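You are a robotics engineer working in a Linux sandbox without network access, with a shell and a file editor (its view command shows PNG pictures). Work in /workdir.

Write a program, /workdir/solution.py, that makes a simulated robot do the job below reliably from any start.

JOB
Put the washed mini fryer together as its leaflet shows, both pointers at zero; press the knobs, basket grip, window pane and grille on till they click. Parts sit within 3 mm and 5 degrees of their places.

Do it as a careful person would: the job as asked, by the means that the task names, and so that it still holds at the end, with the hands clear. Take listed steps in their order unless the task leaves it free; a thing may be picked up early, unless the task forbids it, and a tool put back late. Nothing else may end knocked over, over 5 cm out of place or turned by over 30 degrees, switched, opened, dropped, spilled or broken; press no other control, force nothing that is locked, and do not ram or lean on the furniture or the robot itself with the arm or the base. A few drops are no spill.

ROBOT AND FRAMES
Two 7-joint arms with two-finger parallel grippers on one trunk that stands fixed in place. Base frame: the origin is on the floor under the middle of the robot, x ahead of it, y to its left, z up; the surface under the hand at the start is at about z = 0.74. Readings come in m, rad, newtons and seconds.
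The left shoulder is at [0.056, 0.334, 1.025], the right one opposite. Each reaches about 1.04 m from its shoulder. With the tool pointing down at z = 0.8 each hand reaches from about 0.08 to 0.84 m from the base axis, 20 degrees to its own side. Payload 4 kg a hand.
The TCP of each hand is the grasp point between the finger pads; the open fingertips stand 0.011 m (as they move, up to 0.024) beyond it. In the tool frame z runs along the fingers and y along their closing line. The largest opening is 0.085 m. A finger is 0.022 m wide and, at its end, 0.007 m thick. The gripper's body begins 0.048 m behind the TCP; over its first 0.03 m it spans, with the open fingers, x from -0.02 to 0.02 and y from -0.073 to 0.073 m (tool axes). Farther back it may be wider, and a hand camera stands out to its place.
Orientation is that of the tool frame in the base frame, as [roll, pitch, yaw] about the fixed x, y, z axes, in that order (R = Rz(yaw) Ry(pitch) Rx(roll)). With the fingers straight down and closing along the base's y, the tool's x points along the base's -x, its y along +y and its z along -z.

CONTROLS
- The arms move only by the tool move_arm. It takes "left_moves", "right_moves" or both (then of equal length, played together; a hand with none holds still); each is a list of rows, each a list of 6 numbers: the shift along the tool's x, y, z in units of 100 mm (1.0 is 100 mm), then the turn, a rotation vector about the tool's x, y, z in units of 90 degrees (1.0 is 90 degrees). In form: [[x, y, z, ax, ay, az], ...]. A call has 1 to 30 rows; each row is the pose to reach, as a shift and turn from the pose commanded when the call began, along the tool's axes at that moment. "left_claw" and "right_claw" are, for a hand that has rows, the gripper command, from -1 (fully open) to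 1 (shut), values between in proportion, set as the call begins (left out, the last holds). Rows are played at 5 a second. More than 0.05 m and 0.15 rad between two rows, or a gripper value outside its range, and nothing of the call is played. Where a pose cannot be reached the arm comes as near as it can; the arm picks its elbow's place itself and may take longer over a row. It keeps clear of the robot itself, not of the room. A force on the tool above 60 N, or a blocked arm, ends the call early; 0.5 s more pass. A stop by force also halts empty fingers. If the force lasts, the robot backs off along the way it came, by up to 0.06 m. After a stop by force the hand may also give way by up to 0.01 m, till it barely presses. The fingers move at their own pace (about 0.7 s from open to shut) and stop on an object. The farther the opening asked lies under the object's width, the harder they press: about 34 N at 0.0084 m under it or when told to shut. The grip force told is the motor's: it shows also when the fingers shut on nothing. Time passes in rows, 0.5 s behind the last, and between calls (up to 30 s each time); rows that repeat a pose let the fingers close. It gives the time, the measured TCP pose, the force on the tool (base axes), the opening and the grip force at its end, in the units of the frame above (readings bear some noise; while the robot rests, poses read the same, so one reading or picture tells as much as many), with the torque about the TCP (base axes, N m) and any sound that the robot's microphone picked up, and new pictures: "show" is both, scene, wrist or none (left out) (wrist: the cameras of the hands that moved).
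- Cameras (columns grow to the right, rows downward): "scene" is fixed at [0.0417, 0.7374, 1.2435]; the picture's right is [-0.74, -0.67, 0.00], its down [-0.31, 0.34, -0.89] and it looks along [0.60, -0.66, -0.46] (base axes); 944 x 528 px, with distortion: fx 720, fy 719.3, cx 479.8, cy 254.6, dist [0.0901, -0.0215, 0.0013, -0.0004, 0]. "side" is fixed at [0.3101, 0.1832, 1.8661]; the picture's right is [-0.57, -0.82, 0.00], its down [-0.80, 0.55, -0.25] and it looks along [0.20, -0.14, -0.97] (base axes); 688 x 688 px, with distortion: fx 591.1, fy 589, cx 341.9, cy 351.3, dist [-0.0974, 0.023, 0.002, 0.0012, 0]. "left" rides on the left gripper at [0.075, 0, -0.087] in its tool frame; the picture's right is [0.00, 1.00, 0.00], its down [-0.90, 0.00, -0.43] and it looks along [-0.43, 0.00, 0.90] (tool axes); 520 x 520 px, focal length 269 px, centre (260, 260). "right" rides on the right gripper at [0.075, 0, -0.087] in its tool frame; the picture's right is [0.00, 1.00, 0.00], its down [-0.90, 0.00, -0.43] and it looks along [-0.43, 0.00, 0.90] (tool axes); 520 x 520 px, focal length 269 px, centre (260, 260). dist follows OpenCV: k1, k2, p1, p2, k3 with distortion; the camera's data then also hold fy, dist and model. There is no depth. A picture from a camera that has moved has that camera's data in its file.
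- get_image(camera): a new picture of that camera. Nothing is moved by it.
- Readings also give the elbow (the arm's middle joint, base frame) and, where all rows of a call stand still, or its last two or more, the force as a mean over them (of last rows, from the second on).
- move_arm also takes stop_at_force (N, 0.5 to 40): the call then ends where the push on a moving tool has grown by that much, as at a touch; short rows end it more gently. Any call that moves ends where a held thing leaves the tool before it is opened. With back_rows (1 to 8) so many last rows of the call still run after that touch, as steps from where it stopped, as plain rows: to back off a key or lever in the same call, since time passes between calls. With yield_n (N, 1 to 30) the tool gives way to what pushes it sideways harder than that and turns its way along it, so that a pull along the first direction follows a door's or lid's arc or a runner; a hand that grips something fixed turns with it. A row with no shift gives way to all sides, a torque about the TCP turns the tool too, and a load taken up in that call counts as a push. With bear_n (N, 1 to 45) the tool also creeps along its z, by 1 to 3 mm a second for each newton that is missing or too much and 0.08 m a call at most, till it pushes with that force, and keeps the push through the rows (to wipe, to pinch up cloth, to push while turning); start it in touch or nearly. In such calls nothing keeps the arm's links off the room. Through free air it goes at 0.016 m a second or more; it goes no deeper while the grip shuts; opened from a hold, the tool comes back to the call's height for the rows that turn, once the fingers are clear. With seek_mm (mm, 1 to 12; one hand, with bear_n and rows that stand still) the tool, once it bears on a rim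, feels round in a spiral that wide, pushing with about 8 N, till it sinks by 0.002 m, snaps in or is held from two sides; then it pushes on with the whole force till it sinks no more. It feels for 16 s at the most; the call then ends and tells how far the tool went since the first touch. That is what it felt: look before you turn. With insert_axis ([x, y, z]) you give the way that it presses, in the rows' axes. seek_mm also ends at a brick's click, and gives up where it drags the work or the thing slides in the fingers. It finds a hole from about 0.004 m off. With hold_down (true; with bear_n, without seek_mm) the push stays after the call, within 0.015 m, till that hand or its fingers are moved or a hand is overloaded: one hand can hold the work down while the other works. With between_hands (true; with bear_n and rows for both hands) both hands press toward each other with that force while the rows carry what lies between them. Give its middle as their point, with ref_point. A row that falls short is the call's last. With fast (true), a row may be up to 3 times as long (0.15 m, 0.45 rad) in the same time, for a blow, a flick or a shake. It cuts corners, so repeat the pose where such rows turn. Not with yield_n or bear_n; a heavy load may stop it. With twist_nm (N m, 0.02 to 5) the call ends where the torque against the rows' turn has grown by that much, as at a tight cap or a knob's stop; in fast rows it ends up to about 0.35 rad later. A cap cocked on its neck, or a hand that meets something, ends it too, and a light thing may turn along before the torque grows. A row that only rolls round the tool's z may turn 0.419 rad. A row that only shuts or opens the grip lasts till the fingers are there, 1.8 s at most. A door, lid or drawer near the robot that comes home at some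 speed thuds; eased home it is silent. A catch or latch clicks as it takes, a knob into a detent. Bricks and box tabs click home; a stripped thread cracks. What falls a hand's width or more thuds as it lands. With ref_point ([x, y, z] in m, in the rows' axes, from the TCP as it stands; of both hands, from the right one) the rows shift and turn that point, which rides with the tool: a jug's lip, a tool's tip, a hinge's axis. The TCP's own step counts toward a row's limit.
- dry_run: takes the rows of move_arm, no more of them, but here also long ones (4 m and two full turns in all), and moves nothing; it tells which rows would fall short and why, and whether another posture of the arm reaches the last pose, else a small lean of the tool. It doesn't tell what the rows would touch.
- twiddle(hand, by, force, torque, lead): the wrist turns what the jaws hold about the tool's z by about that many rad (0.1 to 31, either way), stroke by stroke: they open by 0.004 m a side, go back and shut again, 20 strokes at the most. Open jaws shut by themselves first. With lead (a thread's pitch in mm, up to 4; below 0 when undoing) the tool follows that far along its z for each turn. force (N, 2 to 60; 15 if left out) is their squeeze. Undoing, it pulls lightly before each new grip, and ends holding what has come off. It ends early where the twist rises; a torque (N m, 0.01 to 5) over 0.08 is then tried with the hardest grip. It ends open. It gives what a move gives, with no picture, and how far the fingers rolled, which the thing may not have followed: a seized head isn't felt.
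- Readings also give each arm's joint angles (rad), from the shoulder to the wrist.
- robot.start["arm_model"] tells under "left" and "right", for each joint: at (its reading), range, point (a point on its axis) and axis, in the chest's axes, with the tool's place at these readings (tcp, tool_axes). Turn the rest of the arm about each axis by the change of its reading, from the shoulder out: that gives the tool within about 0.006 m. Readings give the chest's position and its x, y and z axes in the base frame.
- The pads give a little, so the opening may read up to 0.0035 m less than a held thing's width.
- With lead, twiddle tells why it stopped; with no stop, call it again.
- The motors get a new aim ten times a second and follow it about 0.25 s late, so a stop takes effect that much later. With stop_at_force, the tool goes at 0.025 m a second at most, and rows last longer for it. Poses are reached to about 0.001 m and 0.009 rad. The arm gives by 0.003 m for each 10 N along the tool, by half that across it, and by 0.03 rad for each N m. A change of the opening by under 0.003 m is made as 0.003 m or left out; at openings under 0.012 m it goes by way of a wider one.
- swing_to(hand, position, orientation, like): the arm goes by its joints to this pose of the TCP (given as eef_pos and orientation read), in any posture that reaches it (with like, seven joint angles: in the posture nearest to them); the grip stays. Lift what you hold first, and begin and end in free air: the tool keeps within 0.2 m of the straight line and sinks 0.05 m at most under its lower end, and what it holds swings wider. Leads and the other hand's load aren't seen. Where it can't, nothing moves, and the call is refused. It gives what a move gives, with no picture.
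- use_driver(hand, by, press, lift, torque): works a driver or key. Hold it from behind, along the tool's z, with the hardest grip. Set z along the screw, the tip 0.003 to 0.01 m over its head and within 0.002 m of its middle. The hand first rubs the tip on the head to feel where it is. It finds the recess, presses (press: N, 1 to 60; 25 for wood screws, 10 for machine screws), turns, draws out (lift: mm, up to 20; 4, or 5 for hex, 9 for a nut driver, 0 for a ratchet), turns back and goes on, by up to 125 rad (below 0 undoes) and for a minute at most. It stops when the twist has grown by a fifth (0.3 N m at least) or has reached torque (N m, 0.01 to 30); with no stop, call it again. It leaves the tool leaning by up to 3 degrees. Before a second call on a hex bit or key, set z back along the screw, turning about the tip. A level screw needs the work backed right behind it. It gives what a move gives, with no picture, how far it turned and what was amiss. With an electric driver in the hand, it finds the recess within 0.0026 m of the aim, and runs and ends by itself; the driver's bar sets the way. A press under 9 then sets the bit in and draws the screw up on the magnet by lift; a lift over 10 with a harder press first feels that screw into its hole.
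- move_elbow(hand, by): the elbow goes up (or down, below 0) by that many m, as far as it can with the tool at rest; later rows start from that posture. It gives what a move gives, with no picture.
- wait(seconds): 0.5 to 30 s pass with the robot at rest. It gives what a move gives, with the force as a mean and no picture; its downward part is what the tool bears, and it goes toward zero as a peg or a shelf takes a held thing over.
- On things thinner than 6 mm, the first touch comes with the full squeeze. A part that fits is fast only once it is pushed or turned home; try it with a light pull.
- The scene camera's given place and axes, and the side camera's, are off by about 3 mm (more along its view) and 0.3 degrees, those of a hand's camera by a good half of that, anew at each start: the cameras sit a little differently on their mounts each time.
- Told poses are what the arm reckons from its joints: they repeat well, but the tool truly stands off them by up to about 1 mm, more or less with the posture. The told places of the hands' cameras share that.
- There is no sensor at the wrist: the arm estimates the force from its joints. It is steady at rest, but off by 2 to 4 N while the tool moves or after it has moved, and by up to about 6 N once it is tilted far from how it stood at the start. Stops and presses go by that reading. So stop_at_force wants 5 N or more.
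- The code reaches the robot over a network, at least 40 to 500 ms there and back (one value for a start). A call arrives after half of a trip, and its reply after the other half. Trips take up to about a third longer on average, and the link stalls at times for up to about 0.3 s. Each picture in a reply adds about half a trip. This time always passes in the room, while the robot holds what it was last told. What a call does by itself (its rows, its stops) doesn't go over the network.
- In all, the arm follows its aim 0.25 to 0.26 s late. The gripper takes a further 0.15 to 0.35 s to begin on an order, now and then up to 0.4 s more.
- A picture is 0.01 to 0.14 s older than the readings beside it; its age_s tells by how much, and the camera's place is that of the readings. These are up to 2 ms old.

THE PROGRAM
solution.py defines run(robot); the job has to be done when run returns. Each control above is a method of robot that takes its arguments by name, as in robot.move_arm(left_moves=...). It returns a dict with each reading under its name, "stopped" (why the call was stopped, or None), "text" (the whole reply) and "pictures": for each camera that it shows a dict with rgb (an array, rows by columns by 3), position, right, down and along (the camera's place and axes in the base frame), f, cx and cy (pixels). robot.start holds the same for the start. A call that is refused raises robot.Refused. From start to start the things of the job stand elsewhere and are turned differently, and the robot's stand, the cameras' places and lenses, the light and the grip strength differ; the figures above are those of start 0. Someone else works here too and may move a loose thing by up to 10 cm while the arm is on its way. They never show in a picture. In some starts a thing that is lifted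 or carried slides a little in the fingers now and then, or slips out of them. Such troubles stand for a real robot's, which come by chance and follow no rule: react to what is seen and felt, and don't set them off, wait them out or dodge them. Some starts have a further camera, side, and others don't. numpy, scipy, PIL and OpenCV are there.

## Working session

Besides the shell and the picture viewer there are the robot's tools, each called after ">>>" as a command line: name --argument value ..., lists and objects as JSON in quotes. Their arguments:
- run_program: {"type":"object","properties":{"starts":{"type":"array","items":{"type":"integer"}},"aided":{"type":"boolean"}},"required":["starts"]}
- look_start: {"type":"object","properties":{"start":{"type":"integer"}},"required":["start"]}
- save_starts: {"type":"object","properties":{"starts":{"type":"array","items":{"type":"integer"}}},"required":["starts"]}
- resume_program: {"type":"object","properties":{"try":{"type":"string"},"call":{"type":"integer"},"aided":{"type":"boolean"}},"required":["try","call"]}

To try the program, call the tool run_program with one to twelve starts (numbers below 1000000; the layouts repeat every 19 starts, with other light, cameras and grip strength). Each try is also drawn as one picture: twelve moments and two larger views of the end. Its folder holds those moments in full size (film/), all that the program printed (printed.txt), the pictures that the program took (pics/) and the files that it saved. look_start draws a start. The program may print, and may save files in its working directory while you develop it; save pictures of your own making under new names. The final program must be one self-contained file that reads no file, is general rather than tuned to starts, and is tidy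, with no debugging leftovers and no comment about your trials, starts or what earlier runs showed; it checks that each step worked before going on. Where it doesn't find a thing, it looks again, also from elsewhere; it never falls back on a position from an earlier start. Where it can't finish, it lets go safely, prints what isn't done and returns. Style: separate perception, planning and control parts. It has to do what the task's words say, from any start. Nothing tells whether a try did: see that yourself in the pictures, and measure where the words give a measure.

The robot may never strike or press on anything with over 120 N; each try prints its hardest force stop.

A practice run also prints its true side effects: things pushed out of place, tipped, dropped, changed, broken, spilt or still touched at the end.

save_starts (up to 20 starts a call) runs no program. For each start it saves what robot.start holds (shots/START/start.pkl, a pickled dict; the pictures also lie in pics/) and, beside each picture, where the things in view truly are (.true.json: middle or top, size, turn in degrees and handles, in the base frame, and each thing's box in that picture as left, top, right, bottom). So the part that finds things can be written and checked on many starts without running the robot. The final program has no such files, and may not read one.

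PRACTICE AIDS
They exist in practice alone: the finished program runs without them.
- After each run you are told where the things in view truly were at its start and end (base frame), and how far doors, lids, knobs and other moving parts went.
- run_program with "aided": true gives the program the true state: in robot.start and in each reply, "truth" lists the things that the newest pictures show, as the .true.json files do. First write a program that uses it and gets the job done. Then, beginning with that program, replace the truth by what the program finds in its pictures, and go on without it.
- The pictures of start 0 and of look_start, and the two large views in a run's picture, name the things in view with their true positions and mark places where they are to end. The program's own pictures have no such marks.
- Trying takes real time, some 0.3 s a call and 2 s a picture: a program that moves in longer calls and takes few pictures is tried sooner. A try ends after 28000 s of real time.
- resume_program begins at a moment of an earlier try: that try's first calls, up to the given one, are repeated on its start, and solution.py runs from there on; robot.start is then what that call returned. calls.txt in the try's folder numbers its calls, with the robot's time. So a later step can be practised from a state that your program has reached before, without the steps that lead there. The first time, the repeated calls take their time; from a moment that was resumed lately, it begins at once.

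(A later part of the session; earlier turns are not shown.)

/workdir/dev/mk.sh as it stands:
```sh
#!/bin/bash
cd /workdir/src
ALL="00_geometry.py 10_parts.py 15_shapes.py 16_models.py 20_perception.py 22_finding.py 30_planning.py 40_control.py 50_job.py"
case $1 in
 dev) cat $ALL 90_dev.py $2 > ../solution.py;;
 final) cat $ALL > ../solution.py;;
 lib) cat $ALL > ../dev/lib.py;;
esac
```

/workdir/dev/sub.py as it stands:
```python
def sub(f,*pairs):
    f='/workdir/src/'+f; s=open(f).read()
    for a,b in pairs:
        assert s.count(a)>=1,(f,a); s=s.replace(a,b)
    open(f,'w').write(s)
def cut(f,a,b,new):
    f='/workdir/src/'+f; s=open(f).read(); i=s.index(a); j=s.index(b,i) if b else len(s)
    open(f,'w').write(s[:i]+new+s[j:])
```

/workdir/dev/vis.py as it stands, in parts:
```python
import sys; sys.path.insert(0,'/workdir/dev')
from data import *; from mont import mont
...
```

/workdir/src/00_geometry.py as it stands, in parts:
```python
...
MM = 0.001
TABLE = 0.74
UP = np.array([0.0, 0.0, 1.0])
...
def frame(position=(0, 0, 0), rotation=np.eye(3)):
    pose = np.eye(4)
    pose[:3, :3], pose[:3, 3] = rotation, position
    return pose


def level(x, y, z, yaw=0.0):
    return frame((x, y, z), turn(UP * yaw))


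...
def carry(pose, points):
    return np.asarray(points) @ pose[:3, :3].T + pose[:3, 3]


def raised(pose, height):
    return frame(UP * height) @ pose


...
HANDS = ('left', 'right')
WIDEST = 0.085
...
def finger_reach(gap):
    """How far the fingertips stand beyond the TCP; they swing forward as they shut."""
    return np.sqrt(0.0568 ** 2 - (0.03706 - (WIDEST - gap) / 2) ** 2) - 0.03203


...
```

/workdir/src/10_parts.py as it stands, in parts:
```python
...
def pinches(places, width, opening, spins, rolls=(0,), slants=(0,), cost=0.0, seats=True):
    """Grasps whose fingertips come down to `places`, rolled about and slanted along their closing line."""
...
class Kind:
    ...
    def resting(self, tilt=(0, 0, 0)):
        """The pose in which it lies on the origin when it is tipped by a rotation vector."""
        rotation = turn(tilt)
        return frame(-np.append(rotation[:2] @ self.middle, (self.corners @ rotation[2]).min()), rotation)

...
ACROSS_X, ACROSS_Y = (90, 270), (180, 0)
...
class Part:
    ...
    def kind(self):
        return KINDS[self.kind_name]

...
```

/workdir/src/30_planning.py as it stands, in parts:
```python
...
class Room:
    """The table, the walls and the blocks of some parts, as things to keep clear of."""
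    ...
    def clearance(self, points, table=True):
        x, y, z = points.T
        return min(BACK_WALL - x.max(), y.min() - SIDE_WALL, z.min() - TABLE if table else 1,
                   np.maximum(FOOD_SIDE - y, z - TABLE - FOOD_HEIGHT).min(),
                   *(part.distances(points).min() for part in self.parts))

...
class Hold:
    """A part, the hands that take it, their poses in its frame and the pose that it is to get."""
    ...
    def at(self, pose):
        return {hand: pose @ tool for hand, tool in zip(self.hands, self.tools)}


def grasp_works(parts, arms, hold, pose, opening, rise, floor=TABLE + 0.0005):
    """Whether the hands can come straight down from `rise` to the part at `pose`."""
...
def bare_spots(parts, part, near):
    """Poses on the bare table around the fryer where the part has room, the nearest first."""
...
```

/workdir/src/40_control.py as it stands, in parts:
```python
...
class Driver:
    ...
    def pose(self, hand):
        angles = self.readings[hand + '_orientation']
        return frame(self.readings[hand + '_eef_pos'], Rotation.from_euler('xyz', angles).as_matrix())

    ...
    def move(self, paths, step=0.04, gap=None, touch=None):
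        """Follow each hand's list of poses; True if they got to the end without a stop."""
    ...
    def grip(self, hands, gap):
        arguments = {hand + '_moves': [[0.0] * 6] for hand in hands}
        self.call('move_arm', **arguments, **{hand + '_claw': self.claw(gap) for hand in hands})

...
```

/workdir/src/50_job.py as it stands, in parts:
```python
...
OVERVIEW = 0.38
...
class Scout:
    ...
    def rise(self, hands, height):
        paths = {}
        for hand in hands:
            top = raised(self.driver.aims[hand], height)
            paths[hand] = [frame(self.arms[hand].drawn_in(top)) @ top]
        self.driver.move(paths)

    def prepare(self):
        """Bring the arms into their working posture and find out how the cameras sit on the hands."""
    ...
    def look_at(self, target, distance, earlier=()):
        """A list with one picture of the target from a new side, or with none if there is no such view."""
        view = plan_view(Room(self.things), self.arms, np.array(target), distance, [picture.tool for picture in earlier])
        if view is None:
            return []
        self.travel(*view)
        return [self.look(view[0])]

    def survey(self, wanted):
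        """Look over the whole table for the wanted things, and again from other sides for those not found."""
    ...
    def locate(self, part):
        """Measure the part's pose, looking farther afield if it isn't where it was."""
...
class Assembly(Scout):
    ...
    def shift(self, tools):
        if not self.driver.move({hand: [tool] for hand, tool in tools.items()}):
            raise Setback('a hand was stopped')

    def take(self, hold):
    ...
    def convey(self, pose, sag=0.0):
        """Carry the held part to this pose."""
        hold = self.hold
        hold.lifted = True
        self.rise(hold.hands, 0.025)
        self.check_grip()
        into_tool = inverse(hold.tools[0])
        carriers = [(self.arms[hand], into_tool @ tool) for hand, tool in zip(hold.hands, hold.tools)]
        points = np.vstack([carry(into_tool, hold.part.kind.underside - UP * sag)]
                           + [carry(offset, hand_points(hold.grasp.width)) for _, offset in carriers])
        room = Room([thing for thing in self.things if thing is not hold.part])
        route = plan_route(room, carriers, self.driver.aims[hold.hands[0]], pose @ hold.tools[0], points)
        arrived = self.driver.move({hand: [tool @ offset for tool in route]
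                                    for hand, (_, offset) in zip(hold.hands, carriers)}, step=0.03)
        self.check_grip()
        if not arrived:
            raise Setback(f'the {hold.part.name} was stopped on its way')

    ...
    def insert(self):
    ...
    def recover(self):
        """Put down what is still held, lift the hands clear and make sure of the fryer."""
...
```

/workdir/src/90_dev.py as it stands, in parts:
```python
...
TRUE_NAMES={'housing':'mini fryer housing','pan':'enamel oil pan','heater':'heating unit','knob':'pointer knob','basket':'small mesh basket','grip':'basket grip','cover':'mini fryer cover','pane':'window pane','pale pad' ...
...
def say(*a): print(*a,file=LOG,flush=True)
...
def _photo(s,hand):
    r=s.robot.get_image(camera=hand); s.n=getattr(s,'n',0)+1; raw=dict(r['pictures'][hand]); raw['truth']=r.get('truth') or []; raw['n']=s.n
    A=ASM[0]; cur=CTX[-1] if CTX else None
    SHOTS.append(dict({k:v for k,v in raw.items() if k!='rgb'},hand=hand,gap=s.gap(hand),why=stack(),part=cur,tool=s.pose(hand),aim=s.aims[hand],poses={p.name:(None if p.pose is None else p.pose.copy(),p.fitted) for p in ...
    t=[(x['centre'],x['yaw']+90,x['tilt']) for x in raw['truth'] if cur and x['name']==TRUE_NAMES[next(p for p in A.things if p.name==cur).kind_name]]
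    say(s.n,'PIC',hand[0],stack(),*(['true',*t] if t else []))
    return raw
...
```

```bash
cd /workdir; grep -n SEARCH runs/016_start46/log.txt | cut -c1-100 | head -24; grep -A3 '===== grille' runs/016_start46/log.txt | head -1;  grep -A60 '===== grille' runs/016_start46/log.txt | grep -E 'MEASURE|SEARCH|TAKE|rake' | cut -c1-120; grep -A30 '===== oil' runs/016_start43/log.txt | grep -E 'MEAS|TAKE' | cut -c1-140; grep -A70 '===== oil' runs/016_start43/log.txt | grep -E 'MEAS|SEARCH' | cut -c1-140
```

```text
18:  SEARCH leaflet (0.8954 -0.0625 0.7403 y-1.5 t0.0)
19:  SEARCH housing (0.5935 -0.0493 0.7401 y0.0 t0.1)
20:  SEARCH cover (0.4777 -0.4090 0.7400 y4.8 t0.1)
21:  SEARCH oil pan (0.5010 0.1446 0.7405 y172.9 t0.0)
22:  SEARCH heating unit (0.6031 -0.2240 0.7404 y-0.3 t0.3)
23:  SEARCH basket (0.4832 0.3354 0.7400 y-12.0 t0.1)
24:  SEARCH window pane (0.6635 -0.4215 0.7396 y148.1 t0.0)
25:  SEARCH grille (0.8789 -0.3658 0.7399 y33.3 t0.0)
26:  SEARCH basket grip (0.6813 0.3456 0.7393 y-93.1 t0.0)
27:  SEARCH charcoal filter pad (0.7829 0.3594 0.7506 y-1.7 t0.0)
28:  SEARCH grease filter pad (0.8680 -0.3642 0.7569 y33.4 t0.0)
29:  SEARCH temperature knob (0.7023 0.1581 0.7407 y30.4 t0.0)
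30:  SEARCH timer knob (0.7259 0.1037 0.7408 y15.6 t0.0)
261:  SEARCH basket (0.4971 0.2365 0.7402 y-5.4 t0.0)
417:  SEARCH grease filter pad (0.8705 -0.3652 0.7531 y33.3 t0.0)
445:  SEARCH grease filter pad (0.8678 -0.3636 0.7572 y33.5 t0.0)
473:  SEARCH grease filter pad (0.8680 -0.3641 0.7568 y33.4 t0.0)
502:  SEARCH grease filter pad (0.8703 -0.3650 0.7532 y33.4 t0.0)
530:  SEARCH grease filter pad (0.7791 0.2451 0.7535 y-1.7 t0.0)
===== grille cpu 122 wall 1119
  MEASURE grille (0.8797 -0.3659 0.7399 y33.3 t0.0) 
360 806 travel<rake<bring  r [0.9141, -0.3538, 0.7973] n10 F[1.4, -1.1, 1.5] g40.0/0 E-0.39/0.02  
361 809 lower<rake<bring {'stop_at_force': 7} r [0.9134, -0.3543, 0.7672] n9 F[0.4, -0.3, 4.9] g40.0/0 E-0.39/0.02  
362 812 rake<bring<fit  r [0.8274, -0.3851, 0.7669] n12 F[0.5, -0.1, 1.7] g40.0/0 E-0.44/0.04  
363 814 rise<rake<bring  r [0.8279, -0.3859, 0.808] n4 F[0.5, -0.1, 0.8] g40.0/0 E-0.43/0.04  
  MEASURE grille (0.7932 -0.3976 0.7396 y20.5 t0.9) CHANGED
  MEASURE grille (0.7932 -0.3976 0.7396 y20.5 t0.9) 
  TAKE ('right',) spin -69 lean [  4. -11.] w 52 (0.7932 -0.3976 0.7400 y20.5 t0.0) -> (0.6466 -0.0487 0.8844 y0.0 t0.3)
  MEASURE grille (0.6472 -0.0486 0.8843 y0.1 t0.3) 
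  MEASURE oil pan (0.5480 0.1517 0.7399 y-2.2 t0.1) 
  TAKE ('left', 'right') spin 178 lean [-10.   0.] w 11 (0.5480 0.1517 0.7400 y-2.2 t0.0) -> (0.5939 -0.0498 0.7710 y0.3 t0.0)
  MEASURE oil pan (0.5480 0.1517 0.7399 y-2.2 t0.1) 
  MEASURE oil pan None 
  MEASURE oil pan None 
  SEARCH oil pan (0.4884 0.1782 0.7394 y178.1 t0.1)
  MEASURE oil pan (0.4880 0.1788 0.7400 y178.1 t0.1) 
  MEASURE oil pan (0.5945 -0.0499 0.7713 y-179.6 t0.0) 
```

```bash
cd /workdir; cat > dev/h_drop.py <<'E'
import os
SEED=int(os.getcwd().split('start')[-1]); RNG=np.random.default_rng(SEED)
def toss(A,part,lo,hi,height=0.012,axis=None):
    """take the part and let it go tilted by lo..hi degrees over a bare spot"""
    A.locate(part); k=part.kind; g0=k.grasps[0]; place=carry(g0.tools[0],(0,0,finger_reach(g0.width)))/MM
    spins=ACROSS_X if abs(g0.tools[0][0,1])>.5 else ACROSS_Y
    G=list(pinches([tuple(place+(0,0,1))],g0.width/MM,g0.opening/MM,spins,(0,25,35,45)))
    spots=bare_spots(A.things,part,part.pose); room=Room([t for t in A.things if t is not part])
    spots=sorted(spots,key=lambda s:-min(room.clearance(s[None,:3,3]+UP*.003,table=False),0.11)+0.1*np.linalg.norm(s[:2,3]-part.pose[:2,3]))[:6]
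    picks=[(g,h) for g in G for h in HANDS if grasp_works(A.things,A.arms,Hold(part,(h,),g,g.tools,None),part.pose,g.opening,0.04)]
    for _ in range(4000):
        if not picks: break
        g,h=picks[RNG.integers(len(picks))]; u=g.tools[0][:3,1] if axis is None else np.array(axis)
        goal=spots[RNG.integers(len(spots))]@level(0,0,height,RNG.uniform(0,360))@k.resting(u*RNG.choice((-1,1))*RNG.uniform(lo,hi))
        hold=Hold(part,(h,),g,g.tools,goal)
        if grasp_works(A.things,A.arms,hold,goal,g.width+0.02,0.04):
            A.take(hold); A.convey(raised(goal,0.02)); A.shift(hold.at(goal)); A.hold=None; A.driver.grip((h,),min(g.width+0.02,WIDEST))
            A.driver.move({h:[raised(A.driver.aims[h]@frame((0,0,-0.07)),0.02)]}); A.rise([h],0.05); part.pose=goal; return True
    say('NO TOSS',part.name)
def gallery(A):
    A.prepare(); A.survey(A.things); N={p.name:p for p in A.parts}; v=SEED%2
    jobs=[('temperature knob',75,90,0.003,None),('timer knob',110,130,0.05,None),('basket grip',*((45,60,0.002,(1,0,0)) if v else (102,120,0.002,None))),('window pane',102,120,0.002,None),('grille',102,120,0.002,None),
          ('basket',60,80,0.003,None),('heating unit',50,70,0.003,None) if v else ('cover',100,110,0.003,None)]
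    for name,*a in jobs:
        p=N[name]; CTX.append(name); say('=====',name)
        try:
            if toss(A,p,*a):
                c=carry(p.pose,p.kind.middle); A.look_at((*c[:2],TABLE),OVERVIEW); tr=A.driver.robot.get_image(camera='scene').get('truth') or []
                ts=[t for t in (SHOTS[-1]['truth']) if t['name']==TRUE_NAMES[p.kind_name]]; t=min(ts,key=lambda t:np.linalg.norm(np.array(t['centre'])-c)); say('LIES',name,t)
                pics=[]
                for _ in range(3): pics+=A.look_at(t['centre'],max(0.19,1.35*max(t['size'])),pics)
        except Exception as e:
            say('FAIL',repr(e)); A.recover()
HOOKS.append(gallery)
E
python3 - <<'E'
import sys; sys.path.insert(0,'/workdir/dev')
from sub import *
sub('50_job.py',("carry(into_tool, hold.part.kind.underside - UP * sag)]","carry(into_tool, np.vstack([hold.part.kind.corners, hold.part.kind.underside - UP * sag]))]"))
sub('90_dev.py',("    r=s.robot.get_image(camera=hand); s.n","    r=s.robot.get_image(camera=hand); s.n"))
E
sed -i "s/; tr=A.driver.robot.get_image(camera='scene').get('truth') or \[\]//" dev/h_drop.py; bash dev/mk.sh dev ../dev/h_drop.py
```

```text
(no output)
```

>>> run_program --starts '[20,21,22]' --aided true

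```text
start 20: the program ran to its end; ended at 158 s after 63 calls; force stops 0; side effects: none; picture: runs/019_start20/film.png
truly, at the start (base frame, m): enamel oil pan middle [0.599, 0.148, 0.786], turned -91.0 degrees; heating unit middle [0.586, -0.236, 0.809], turned -93.0 degrees; small mesh basket middle [0.555, 0.343, 0.786], turned -114.0 degrees; mini fryer cover middle [0.528, -0.415, 0.767], turned -100.0 degrees; grease filter pad middle [0.778, 0.241, 0.756], turned -88.0 degrees; charcoal filter pad middle [0.773, 0.356, 0.756], turned -88.0 degrees; pointer knob middle [0.728, 0.146, 0.748], turned -96.0 degrees; pointer knob middle [0.748, 0.088, 0.748], turned -91.0 degrees; basket grip middle [0.695, 0.325, 0.749], turned 178.0 degrees; window pane middle [0.691, -0.419, 0.746], turned -86.0 degrees; vent grille middle [0.799, -0.377, 0.746], turned -78.0 degrees; golden spring roll middle [0.546, 0.495, 0.755], turned -3.0 degrees; golden spring roll middle [0.543, 0.543, 0.755], turned 2.0 degrees; small nugget middle [0.641, 0.503, 0.754], turned 4.0 degrees; golden spring roll middle [0.546, 0.591, 0.755], turned -2.0 degrees; draining tray middle [0.61, 0.567, 0.746], turned -90.0 degrees
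truly, at the end (base frame, m): enamel oil pan middle [0.599, 0.148, 0.786], turned -91.0 degrees; heating unit middle [0.586, -0.236, 0.809], turned -93.0 degrees; small mesh basket middle [0.555, 0.343, 0.786], turned -114.0 degrees; mini fryer cover middle [0.528, -0.415, 0.767], turned -100.0 degrees; grease filter pad middle [0.778, 0.241, 0.756], turned -88.0 degrees; charcoal filter pad middle [0.773, 0.356, 0.756], turned -88.0 degrees; pointer knob middle [0.728, 0.146, 0.748], turned -96.0 degrees; pointer knob middle [0.748, 0.088, 0.748], turned -91.0 degrees; basket grip middle [0.695, 0.325, 0.749], turned 178.0 degrees; window pane middle [0.691, -0.419, 0.746], turned -86.0 degrees; vent grille middle [0.38, 0.079, 0.746], turned -28.0 degrees; mini fryer housing middle [0.603, -0.05, 0.803], turned -90.0 degrees; golden spring roll middle [0.546, 0.495, 0.755], turned -3.0 degrees; golden spring roll middle [0.543, 0.543, 0.755], turned 2.0 degrees; small nugget middle [0.641, 0.503, 0.754], turned 4.0 degrees; golden spring roll middle [0.546, 0.591, 0.755], turned -2.0 degrees

start 21: the program ran to its end; ended at 129 s after 43 calls; force stops 0; side effects: none; picture: runs/019_start21/film.png
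truly, at the start (base frame, m): enamel oil pan middle [0.564, 0.153, 0.786], turned -87.0 degrees; heating unit middle [0.602, -0.217, 0.809], turned -86.0 degrees; small mesh basket middle [0.541, 0.336, 0.786], turned -87.0 degrees; mini fryer cover middle [0.449, -0.41, 0.767], turned -103.0 degrees; grease filter pad middle [0.84, 0.25, 0.756], turned -86.0 degrees; charcoal filter pad middle [0.833, 0.365, 0.756], turned -86.0 degrees; pointer knob middle [0.749, 0.169, 0.748], turned -120.0 degrees; pointer knob middle [0.743, 0.091, 0.748], turned -109.0 degrees; basket grip middle [0.698, 0.324, 0.749], turned 157.0 degrees; window pane middle [0.63, -0.427, 0.746], turned -106.0 degrees; vent grille middle [0.774, -0.41, 0.746], turned -117.0 degrees; mini fryer housing middle [0.603, -0.05, 0.803], turned -90.0 degrees; golden spring roll middle [0.546, 0.495, 0.755], turned -3.0 degrees; golden spring roll middle [0.543, 0.543, 0.755], turned 2.0 degrees; small nugget middle [0.641, 0.503, 0.754], turned 4.0 degrees; golden spring roll middle [0.546, 0.591, 0.755], turned -2.0 degrees
truly, at the end (base frame, m): enamel oil pan middle [0.564, 0.153, 0.786], turned -87.0 degrees; heating unit middle [0.602, -0.217, 0.809], turned -86.0 degrees; small mesh basket middle [0.541, 0.336, 0.786], turned -87.0 degrees; mini fryer cover middle [0.393, -0.361, 0.767], turned -99.0 degrees; grease filter pad middle [0.84, 0.25, 0.756], turned -86.0 degrees; charcoal filter pad middle [0.833, 0.365, 0.756], turned -86.0 degrees; pointer knob middle [0.749, 0.169, 0.748], turned -120.0 degrees; pointer knob middle [0.743, 0.091, 0.748], turned -109.0 degrees; basket grip middle [0.698, 0.324, 0.749], turned 157.0 degrees; window pane middle [0.63, -0.427, 0.746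], turned -106.0 degrees; vent grille middle [0.774, -0.41, 0.746], turned -117.0 degrees; mini fryer housing middle [0.603, -0.05, 0.803], turned -90.0 degrees; golden spring roll middle [0.546, 0.495, 0.755], turned -3.0 degrees; golden spring roll middle [0.543, 0.543, 0.755], turned 2.0 degrees; small nugget middle [0.641, 0.503, 0.754], turned 4.0 degrees; golden spring roll middle [0.546, 0.591, 0.755], turned -2.0 degrees

start 22: the program ran to its end; ended at 119 s after 44 calls; force stops 0; side effects: none; picture: runs/019_start22/film.png
truly, at the start (base frame, m): enamel oil pan middle [0.596, 0.147, 0.786], turned -99.0 degrees; heating unit middle [0.618, -0.236, 0.809], turned -90.0 degrees; small mesh basket middle [0.513, 0.353, 0.786], turned -78.0 degrees; mini fryer cover middle [0.556, -0.414, 0.767], turned -84.0 degrees; grease filter pad middle [0.78, 0.258, 0.756], turned -87.0 degrees; charcoal filter pad middle [0.774, 0.373, 0.756], turned -87.0 degrees; pointer knob middle [0.74, 0.154, 0.748], turned -99.0 degrees; pointer knob middle [0.742, 0.074, 0.748], turned -103.0 degrees; basket grip middle [0.666, 0.316, 0.749], turned -161.0 degrees; window pane middle [0.709, -0.432, 0.746], turned -94.0 degrees; vent grille middle [0.805, -0.372, 0.746], turned -87.0 degrees; mini fryer housing middle [0.603, -0.05, 0.803], turned -90.0 degrees; golden spring roll middle [0.546, 0.495, 0.755], turned -3.0 degrees; golden spring roll middle [0.543, 0.543, 0.755], turned 2.0 degrees; small nugget middle [0.641, 0.503, 0.754], turned 4.0 degrees; golden spring roll middle [0.546, 0.591, 0.755], turned -2.0 degrees
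truly, at the end (base frame, m): enamel oil pan middle [0.513, 0.169, 0.786], turned -99.0 degrees; heating unit middle [0.618, -0.236, 0.809], turned -90.0 degrees; small mesh basket middle [0.513, 0.353, 0.786], turned -78.0 degrees; mini fryer cover middle [0.556, -0.414, 0.767], turned -84.0 degrees; grease filter pad middle [0.78, 0.258, 0.756], turned -87.0 degrees; charcoal filter pad middle [0.774, 0.373, 0.756], turned -87.0 degrees; pointer knob middle [0.74, 0.154, 0.748], turned -99.0 degrees; pointer knob middle [0.742, 0.074, 0.748], turned -103.0 degrees; basket grip middle [0.666, 0.316, 0.749], turned -161.0 degrees; window pane middle [0.709, -0.432, 0.746], turned -94.0 degrees; vent grille middle [0.805, -0.372, 0.746], turned -87.0 degrees; mini fryer housing middle [0.603, -0.05, 0.803], turned -90.0 degrees; golden spring roll middle [0.546, 0.495, 0.755], turned -3.0 degrees; golden spring roll middle [0.543, 0.543, 0.755], turned 2.0 degrees; small nugget middle [0.641, 0.503, 0.754], turned 4.0 degrees; golden spring roll middle [0.546, 0.591, 0.755], turned -2.0 degrees
```

```bash
cd /workdir; ls; ls runs | tail -30; wc -l src/*; cat dev/mk.sh; cat src/00_geometry.py src/10_parts.py
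```

```text
dev
lst.py
pics
runs
shots
solution.py
src
src_v1
start0
v
012_start27
012_start30
012_start35
013_start30
014_start20
014_start21
014_start22
014_start24
014_start25
014_start26
014_start28
014_start29
014_start31
014_start32
014_start33
014_start34
015_start24
016_start40
016_start41
016_start42
016_start43
016_start44
016_start45
016_start46
016_start47
017_start0
018_start0
019_start20
019_start21
019_start22
  133 src/00_geometry.py
  171 src/10_parts.py
  123 src/15_shapes.py
   53 src/16_models.py
  214 src/20_perception.py
   28 src/20_stub.py
  138 src/22_finding.py
  246 src/30_planning.py
   95 src/40_control.py
  391 src/50_job.py
   59 src/90_dev.py
 1651 total
#!/bin/bash
cd /workdir/src
ALL="00_geometry.py 10_parts.py 15_shapes.py 16_models.py 20_perception.py 22_finding.py 30_planning.py 40_control.py 50_job.py"
case $1 in
 dev) cat $ALL 90_dev.py $2 > ../solution.py;;
 final) cat $ALL > ../solution.py;;
 lib) cat $ALL > ../dev/lib.py;;
esac
"""Put the mini fryer together, part by part, in the order of its leaflet.

The parts are found in the hand cameras' pictures by fitting models of their edges.  Each is
gripped, checked in the fingers, lowered onto its seat by touch, pressed where it has to click
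and then looked at again.  Lengths are in metres, except in the tables of the parts, which are
in millimetres; angles are in degrees.
"""
from dataclasses import dataclass, field, replace
from itertools import product

import cv2
import numpy as np
from scipy import ndimage
from scipy.spatial.transform import Rotation

# ======================================================================================
# Geometry
# ======================================================================================

MM = 0.001
TABLE = 0.74
UP = np.array([0.0, 0.0, 1.0])
DOWN = np.diag([-1.0, 1.0, -1.0])       # fingers down, the camera on the robot's side


def turn(vector):
    """Rotation matrix of a rotation vector given in degrees."""
    return Rotation.from_rotvec(vector, degrees=True).as_matrix()


def frame(position=(0, 0, 0), rotation=np.eye(3)):
    pose = np.eye(4)
    pose[:3, :3], pose[:3, 3] = rotation, position
    return pose


def level(x, y, z, yaw=0.0):
    return frame((x, y, z), turn(UP * yaw))


def inverse(pose):
    return frame(-pose[:3, :3].T @ pose[:3, 3], pose[:3, :3].T)


def carry(pose, points):
    return np.asarray(points) @ pose[:3, :3].T + pose[:3, 3]


def raised(pose, height):
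    return frame(UP * height) @ pose


def swung(pose, point, vector):
    """The pose turned about a point by a rotation vector."""
    return frame(point, turn(vector)) @ frame(-point) @ pose


def yaw_of(pose):
    return np.degrees(np.arctan2(pose[1, 0], pose[0, 0]))


def tilt_of(pose):
    return np.degrees(np.arccos(np.clip(pose[2, 2], -1, 1)))


def wrapped(angle, period=360.0):
    return (angle + period / 2) % period - period / 2


def apart(first, second):
    """Distance and angle between two poses."""
    step = inverse(first) @ second
    return np.linalg.norm(step[:3, 3]), np.degrees(Rotation.from_matrix(step[:3, :3]).magnitude())


def between(first, second, share):
    step = inverse(first) @ second
    vector = Rotation.from_matrix(step[:3, :3]).as_rotvec(degrees=True)
    return first @ frame(step[:3, 3] * share, turn(vector * share))


def tool_axes(spin, lean=(0.0, 0.0)):
    """Axes of a tool spun about the vertical, its fingers leaning out along the vector `lean`."""
    return turn((lean[1], -lean[0], 0.0)) @ turn(UP * spin) @ DOWN


def spin_and_lean(pose):
    """The reverse of tool_axes."""
    along = pose[:3, 2]
    out = np.linalg.norm(along[:2])
    lean = along[:2] / max(out, 1e-9) * np.degrees(np.arctan2(out, -along[2]))
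    return yaw_of(turn((-lean[1], lean[0], 0.0)) @ pose[:3, :3] @ DOWN), lean


# ======================================================================================
# The gripper
# ======================================================================================

HANDS = ('left', 'right')
WIDEST = 0.085
FINGER_HALF_WIDTH = 0.011
FINGER_THICKNESS = 0.007
CAMERA_PLACE = np.array([0.075, 0.0, -0.0872])
CAMERA_AXES = turn((0, -25.5, 0)) @ np.array([[0.0, -1, 0], [1, 0, 0], [0, 0, 1]])


def finger_reach(gap):
    """How far the fingertips stand beyond the TCP; they swing forward as they shut."""
    return np.sqrt(0.0568 ** 2 - (0.03706 - (WIDEST - gap) / 2) ** 2) - 0.03203


def finger_points(gap):
    """Points on the slim ends of the fingers, in the tool's frame."""
    return np.array([(x, side * (gap / 2 + out), finger_reach(gap) - back)
                     for x in (-FINGER_HALF_WIDTH, 0, FINGER_HALF_WIDTH) for side in (-1, 1)
                     for out in (0, FINGER_THICKNESS) for back in (0, 0.012, 0.024)])


def body_points(gap):
    """Points on the knuckles, the palm, the camera and the wrist, in the tool's frame."""
    tip, half = finger_reach(gap), gap / 2
    knuckles = [(x, side * y, z) for x in (-0.014, 0.014) for side in (-1, 1) for y, z in (
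        (half + 0.016, tip - 0.038), (half + 0.031, tip - 0.050), (0.061 + half / 5, -0.064), (0.068, -0.088))]
    palm = list(product((-0.02, 0.02), (-0.02, 0.02), (-0.05,)))
    fittings = list(product((-0.07, 0.06, 0.10), (-0.025, 0, 0.025), (-0.08, -0.125)))
    wrist = [(radius * np.cos(a), radius * np.sin(a), z) for a in np.radians(range(0, 360, 45))
             for radius, z in ((0.04, -0.08), (0.045, -0.12), (0.05, -0.17), (0.05, -0.24), (0.05, -0.33))]
    return np.array(knuckles + palm + fittings + wrist + [(0.10, 0, -0.16)])


def hand_points(gap):
    return np.vstack([finger_points(gap), body_points(gap)])


# ======================================================================================
# The parts
# ======================================================================================
# A part's frame lies in the middle of its underside and is turned as in the finished fryer,
# whose basket grip points along -x.

@dataclass(frozen=True)
class Grasp:
    tools: tuple            # the tool's pose in the part's frame; two of them for both hands
    width: float
    opening: float
    cost: float
    seats: bool             # the fingers leave room to set the part onto its seat


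def pinches(places, width, opening, spins, rolls=(0,), slants=(0,), cost=0.0, seats=True):
    """Grasps whose fingertips come down to `places`, rolled about and slanted along their closing line."""
    grasps = []
    for spin, roll, slant in product(spins, sorted({s * r for r in rolls for s in (1, -1)}),
                                     sorted({s * r for r in slants for s in (1, -1)})):
        axes = tool_axes(spin) @ turn((slant, roll, 0))
        back = UP * FINGER_HALF_WIDTH * abs(np.sin(np.radians(roll))) - axes[:, 2] * finger_reach(width * MM)
        tools = tuple(frame(np.array(place) * MM + back, axes) for place in places)
        grasps.append(Grasp(tools, width * MM, opening * MM, cost + abs(roll) + 2 * abs(slant), seats))
    return grasps


@dataclass(frozen=True)
class Kind:
    boxes: tuple            # (x, y, length, breadth, bottom, top) of the blocks that enclose it
    grasps: tuple = ()
    period: float = 360.0   # it looks and fits the same after this turn
    entry: float = 0.0      # the height over its seat from which it has to come straight down
    slack: float = 2.5      # held this near to its seat's height, it is in
    press: tuple = ()       # (x, y, z, opening) for the fingertips, if it has to click
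    perch: float = 0.0      # it may lie on a rack of about this height
    peek: tuple = (0, 0)    # held this far aside, it doesn't hide its seat from the camera

    @property
    def height(self):
        return max(box[5] for box in self.boxes) * MM

    @property
    def corners(self):
        return np.array([(x + a * length / 2, y + b * breadth / 2, z) for x, y, length, breadth, *ends in self.boxes
                         for a in (-1, 1) for b in (-1, 1) for z in ends]) * MM

    @property
    def middle(self):
        return (self.corners.min(axis=0) + self.corners.max(axis=0)) / 2

    def resting(self, tilt=(0, 0, 0)):
        """The pose in which it lies on the origin when it is tipped by a rotation vector."""
        rotation = turn(tilt)
        return frame(-np.append(rotation[:2] @ self.middle, (self.corners @ rotation[2]).min()), rotation)

    @property
    def underside(self):
        """Points all over the bottoms of the blocks."""
        return np.array([(x + a, y + b, bottom) for x, y, length, breadth, bottom, _ in self.boxes
                         for a in np.linspace(-length / 2, length / 2, 2 + int(length) // 30)
                         for b in np.linspace(-breadth / 2, breadth / 2, 2 + int(breadth) // 30)]) * MM


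ACROSS_X, ACROSS_Y = (90, 270), (180, 0)
PAD = Kind(
    boxes=((0, 0, 38, 82, 0, 7),), period=180, entry=16, slack=4.5, perch=12,
    grasps=(*pinches([(0, 0, 1.2)], 38, 52, ACROSS_X, (0, 5), (0, 3, 6)),
            *pinches([(0, 0, 2.6)], 38, 52, ACROSS_X, (0, 5), (3,), cost=4),
            *pinches([(0, 0, -2.5)], 82, 85, ACROSS_Y, (10, 15, 20, 25, 30), seats=False),
            *pinches([(0, 0, 0.8)], 82, 85, ACROSS_Y, (0, 5, 10, 15, 20, 25), cost=30, seats=False)))
KINDS = {
    'leaflet': Kind(boxes=tuple((7 * i, 0, 193 - 14 * i, 420, 0, 28 + 24 * i) for i in range(11))),
    'housing': Kind(boxes=((0, 0, 180, 150, 0, 120), (0, 0, 90, 178, 80, 108), (116, 0, 56, 88, 0, 75),
                           (-108, 0, 36, 38, 90, 127))),
    'pan': Kind(
        boxes=((0, 0, 188, 158, 0, 92),), period=180, entry=96, slack=14,
        grasps=(*pinches([(0, 73.5, 71), (0, -73.5, 71)], 11, 30, ACROSS_Y, (10, 15, 20, 25, 30, 35, 40)),
                *pinches([(0, 73.5, 77), (0, -73.5, 77)], 11, 26, ACROSS_Y, (10, 15, 20, 25, 30), cost=12))),
    'heater': Kind(
        boxes=((82, 0, 52, 112, 0, 128), (82, 0, 8, 64, 128, 137), (-26, 0, 164, 104, 0, 12),
               (32, 0, 50, 60, 0, 110)), entry=86, slack=3.5,
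        grasps=pinches([(82, 0, 99)], 52, 75, ACROSS_X, (0, 10, 16, 22, 28, 34))),
    'knob': Kind(
        boxes=((0, 0, 27, 27, 0, 17),), entry=10, slack=3.5, press=(2, 0, 16, 0),
        grasps=(*pinches([(0, 0, 2.2)], 25.5, 42, ACROSS_Y, (0, 10, 16, 22, 28, 34)),
                *pinches([(0, 0, 2.2)], 25.5, 42, (160, 200, 140, 220, 125, 235, 55, 305), (0, 10, 16, 22, 28, 34), cost=6),
                *pinches([(0, 0, 4.5)], 25.5, 38, (125, 150, 180, 210, 235), (0, 12), (8,), seats=False))),
    'basket': Kind(
        boxes=((25, 0, 128, 114, 0, 59), (-64, 0, 50, 26, 50, 81), (-77.5, 0, 13, 12, 81, 93)), entry=76,
        grasps=pinches([(-77.5, 0, 82.7)], 13, 32, ACROSS_X, (0, 6, 12))),
    'grip': Kind(
        boxes=((0, 0, 104, 23, 0, 18),), entry=13, slack=3.5, press=(40, 0, 18, 0), peek=(30, 35),
        grasps=pinches([(40, 0, 3)], 22, 42, ACROSS_Y, (0, 8, 14, 20, 26, 32))),
    'cover': Kind(
        boxes=((0, 0, 188, 158, 0, 22), (0, 0, 13, 80, 22, 54), (51.5, 0, 46, 90, 22, 37)), entry=30,
        grasps=pinches([(0, 0, 38)], 13, 32, ACROSS_X, (0, 8, 14, 20, 26))),
    'pane': Kind(
        boxes=((0, 0, 50, 100, 0, 13),), period=180, entry=8, press=(0, 0, 12.5, 33),
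        grasps=pinches([(0, 0, 6)], 50, 66, ACROSS_X, (0, 6, 12), (0, 3))),
    'pale pad': PAD,
    'dark pad': PAD,
    'grille': Kind(
        boxes=((0, 0, 52, 96, 0, 11),), period=180, entry=11, slack=3.0, press=(0, 0, 11, 33),
        grasps=(*pinches([(0, 0, 2.5)], 52, 68, ACROSS_X, (0, 6, 12, 18)),
                *pinches([(0, 0, 4)], 52, 68, ACROSS_X, (0, 6, 12), (4,)))),
}


@dataclass(eq=False)
class Part:
    name: str
    kind_name: str
    host: 'Part' = None     # the part that it is fitted to
    place: tuple = (0, 0, 0)    # its seat in the host's frame
    pose: np.ndarray = None
    fitted: bool = False
    clicked: bool = False

    @property
    def kind(self):
        return KINDS[self.kind_name]

    @property
    def seat(self):
        return self.host.pose @ frame(np.array(self.place) * MM)

    @property
    def on_fryer(self):
        return self.pose[2, 3] > TABLE + 0.025

    def distances(self, points):
        """How far each point lies outside its blocks; less than zero within them."""
        boxes, local = np.array(self.kind.boxes) * MM, carry(inverse(self.pose), points)[:, None]
        out = np.dstack([abs(local[..., :2] - boxes[:, :2]) - boxes[:, 2:4] / 2,
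                         np.maximum(boxes[:, 4] - local[..., 2], local[..., 2] - boxes[:, 5])])
        return (np.linalg.norm(np.maximum(out, 0), axis=2) + np.minimum(out.max(axis=2), 0)).min(axis=1)

    def alike(self, pose):
        """The poses in which it looks and fits as in this one."""
        return [pose @ level(0, 0, 0, yaw) for yaw in np.arange(0, 360, self.kind.period)]

    def turned_like(self, pose, model):
        return min(self.alike(pose), key=lambda other: apart(other, model)[1])

    def seats(self):
        return self.alike(self.seat)

    def nearest_seat(self):
        return self.turned_like(self.seat, self.pose)


def fryer_parts():
    """The housing and what is fitted to it, in the order of the leaflet's steps."""
    housing = Part('housing', 'housing', fitted=True)
    pan = Part('oil pan', 'pan', housing, (0, 0, 31))
    heater = Part('heating unit', 'heater', pan, (40.7, 0, 9))
    basket = Part('basket', 'basket', pan, (-37, 0, 18))
    cover = Part('cover', 'cover', pan, (0, 0, 85))
    return [housing, pan, heater,
            Part('temperature knob', 'knob', heater, (81.1, -28, 128)),
            Part('timer knob', 'knob', heater, (81.1, 28, 128)),
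            basket,
            Part('basket grip', 'grip', basket, (-117.3, 0, 82)),
            cover,
            Part('window pane', 'pane', cover, (-48.2, 0, 18)),
            Part('grease filter pad', 'pale pad', cover, (51.5, 0, 22)),
            Part('charcoal filter pad', 'dark pad', cover, (51.5, 0, 29)),
            Part('grille', 'grille', cover, (51.5, 0, 28))]
```

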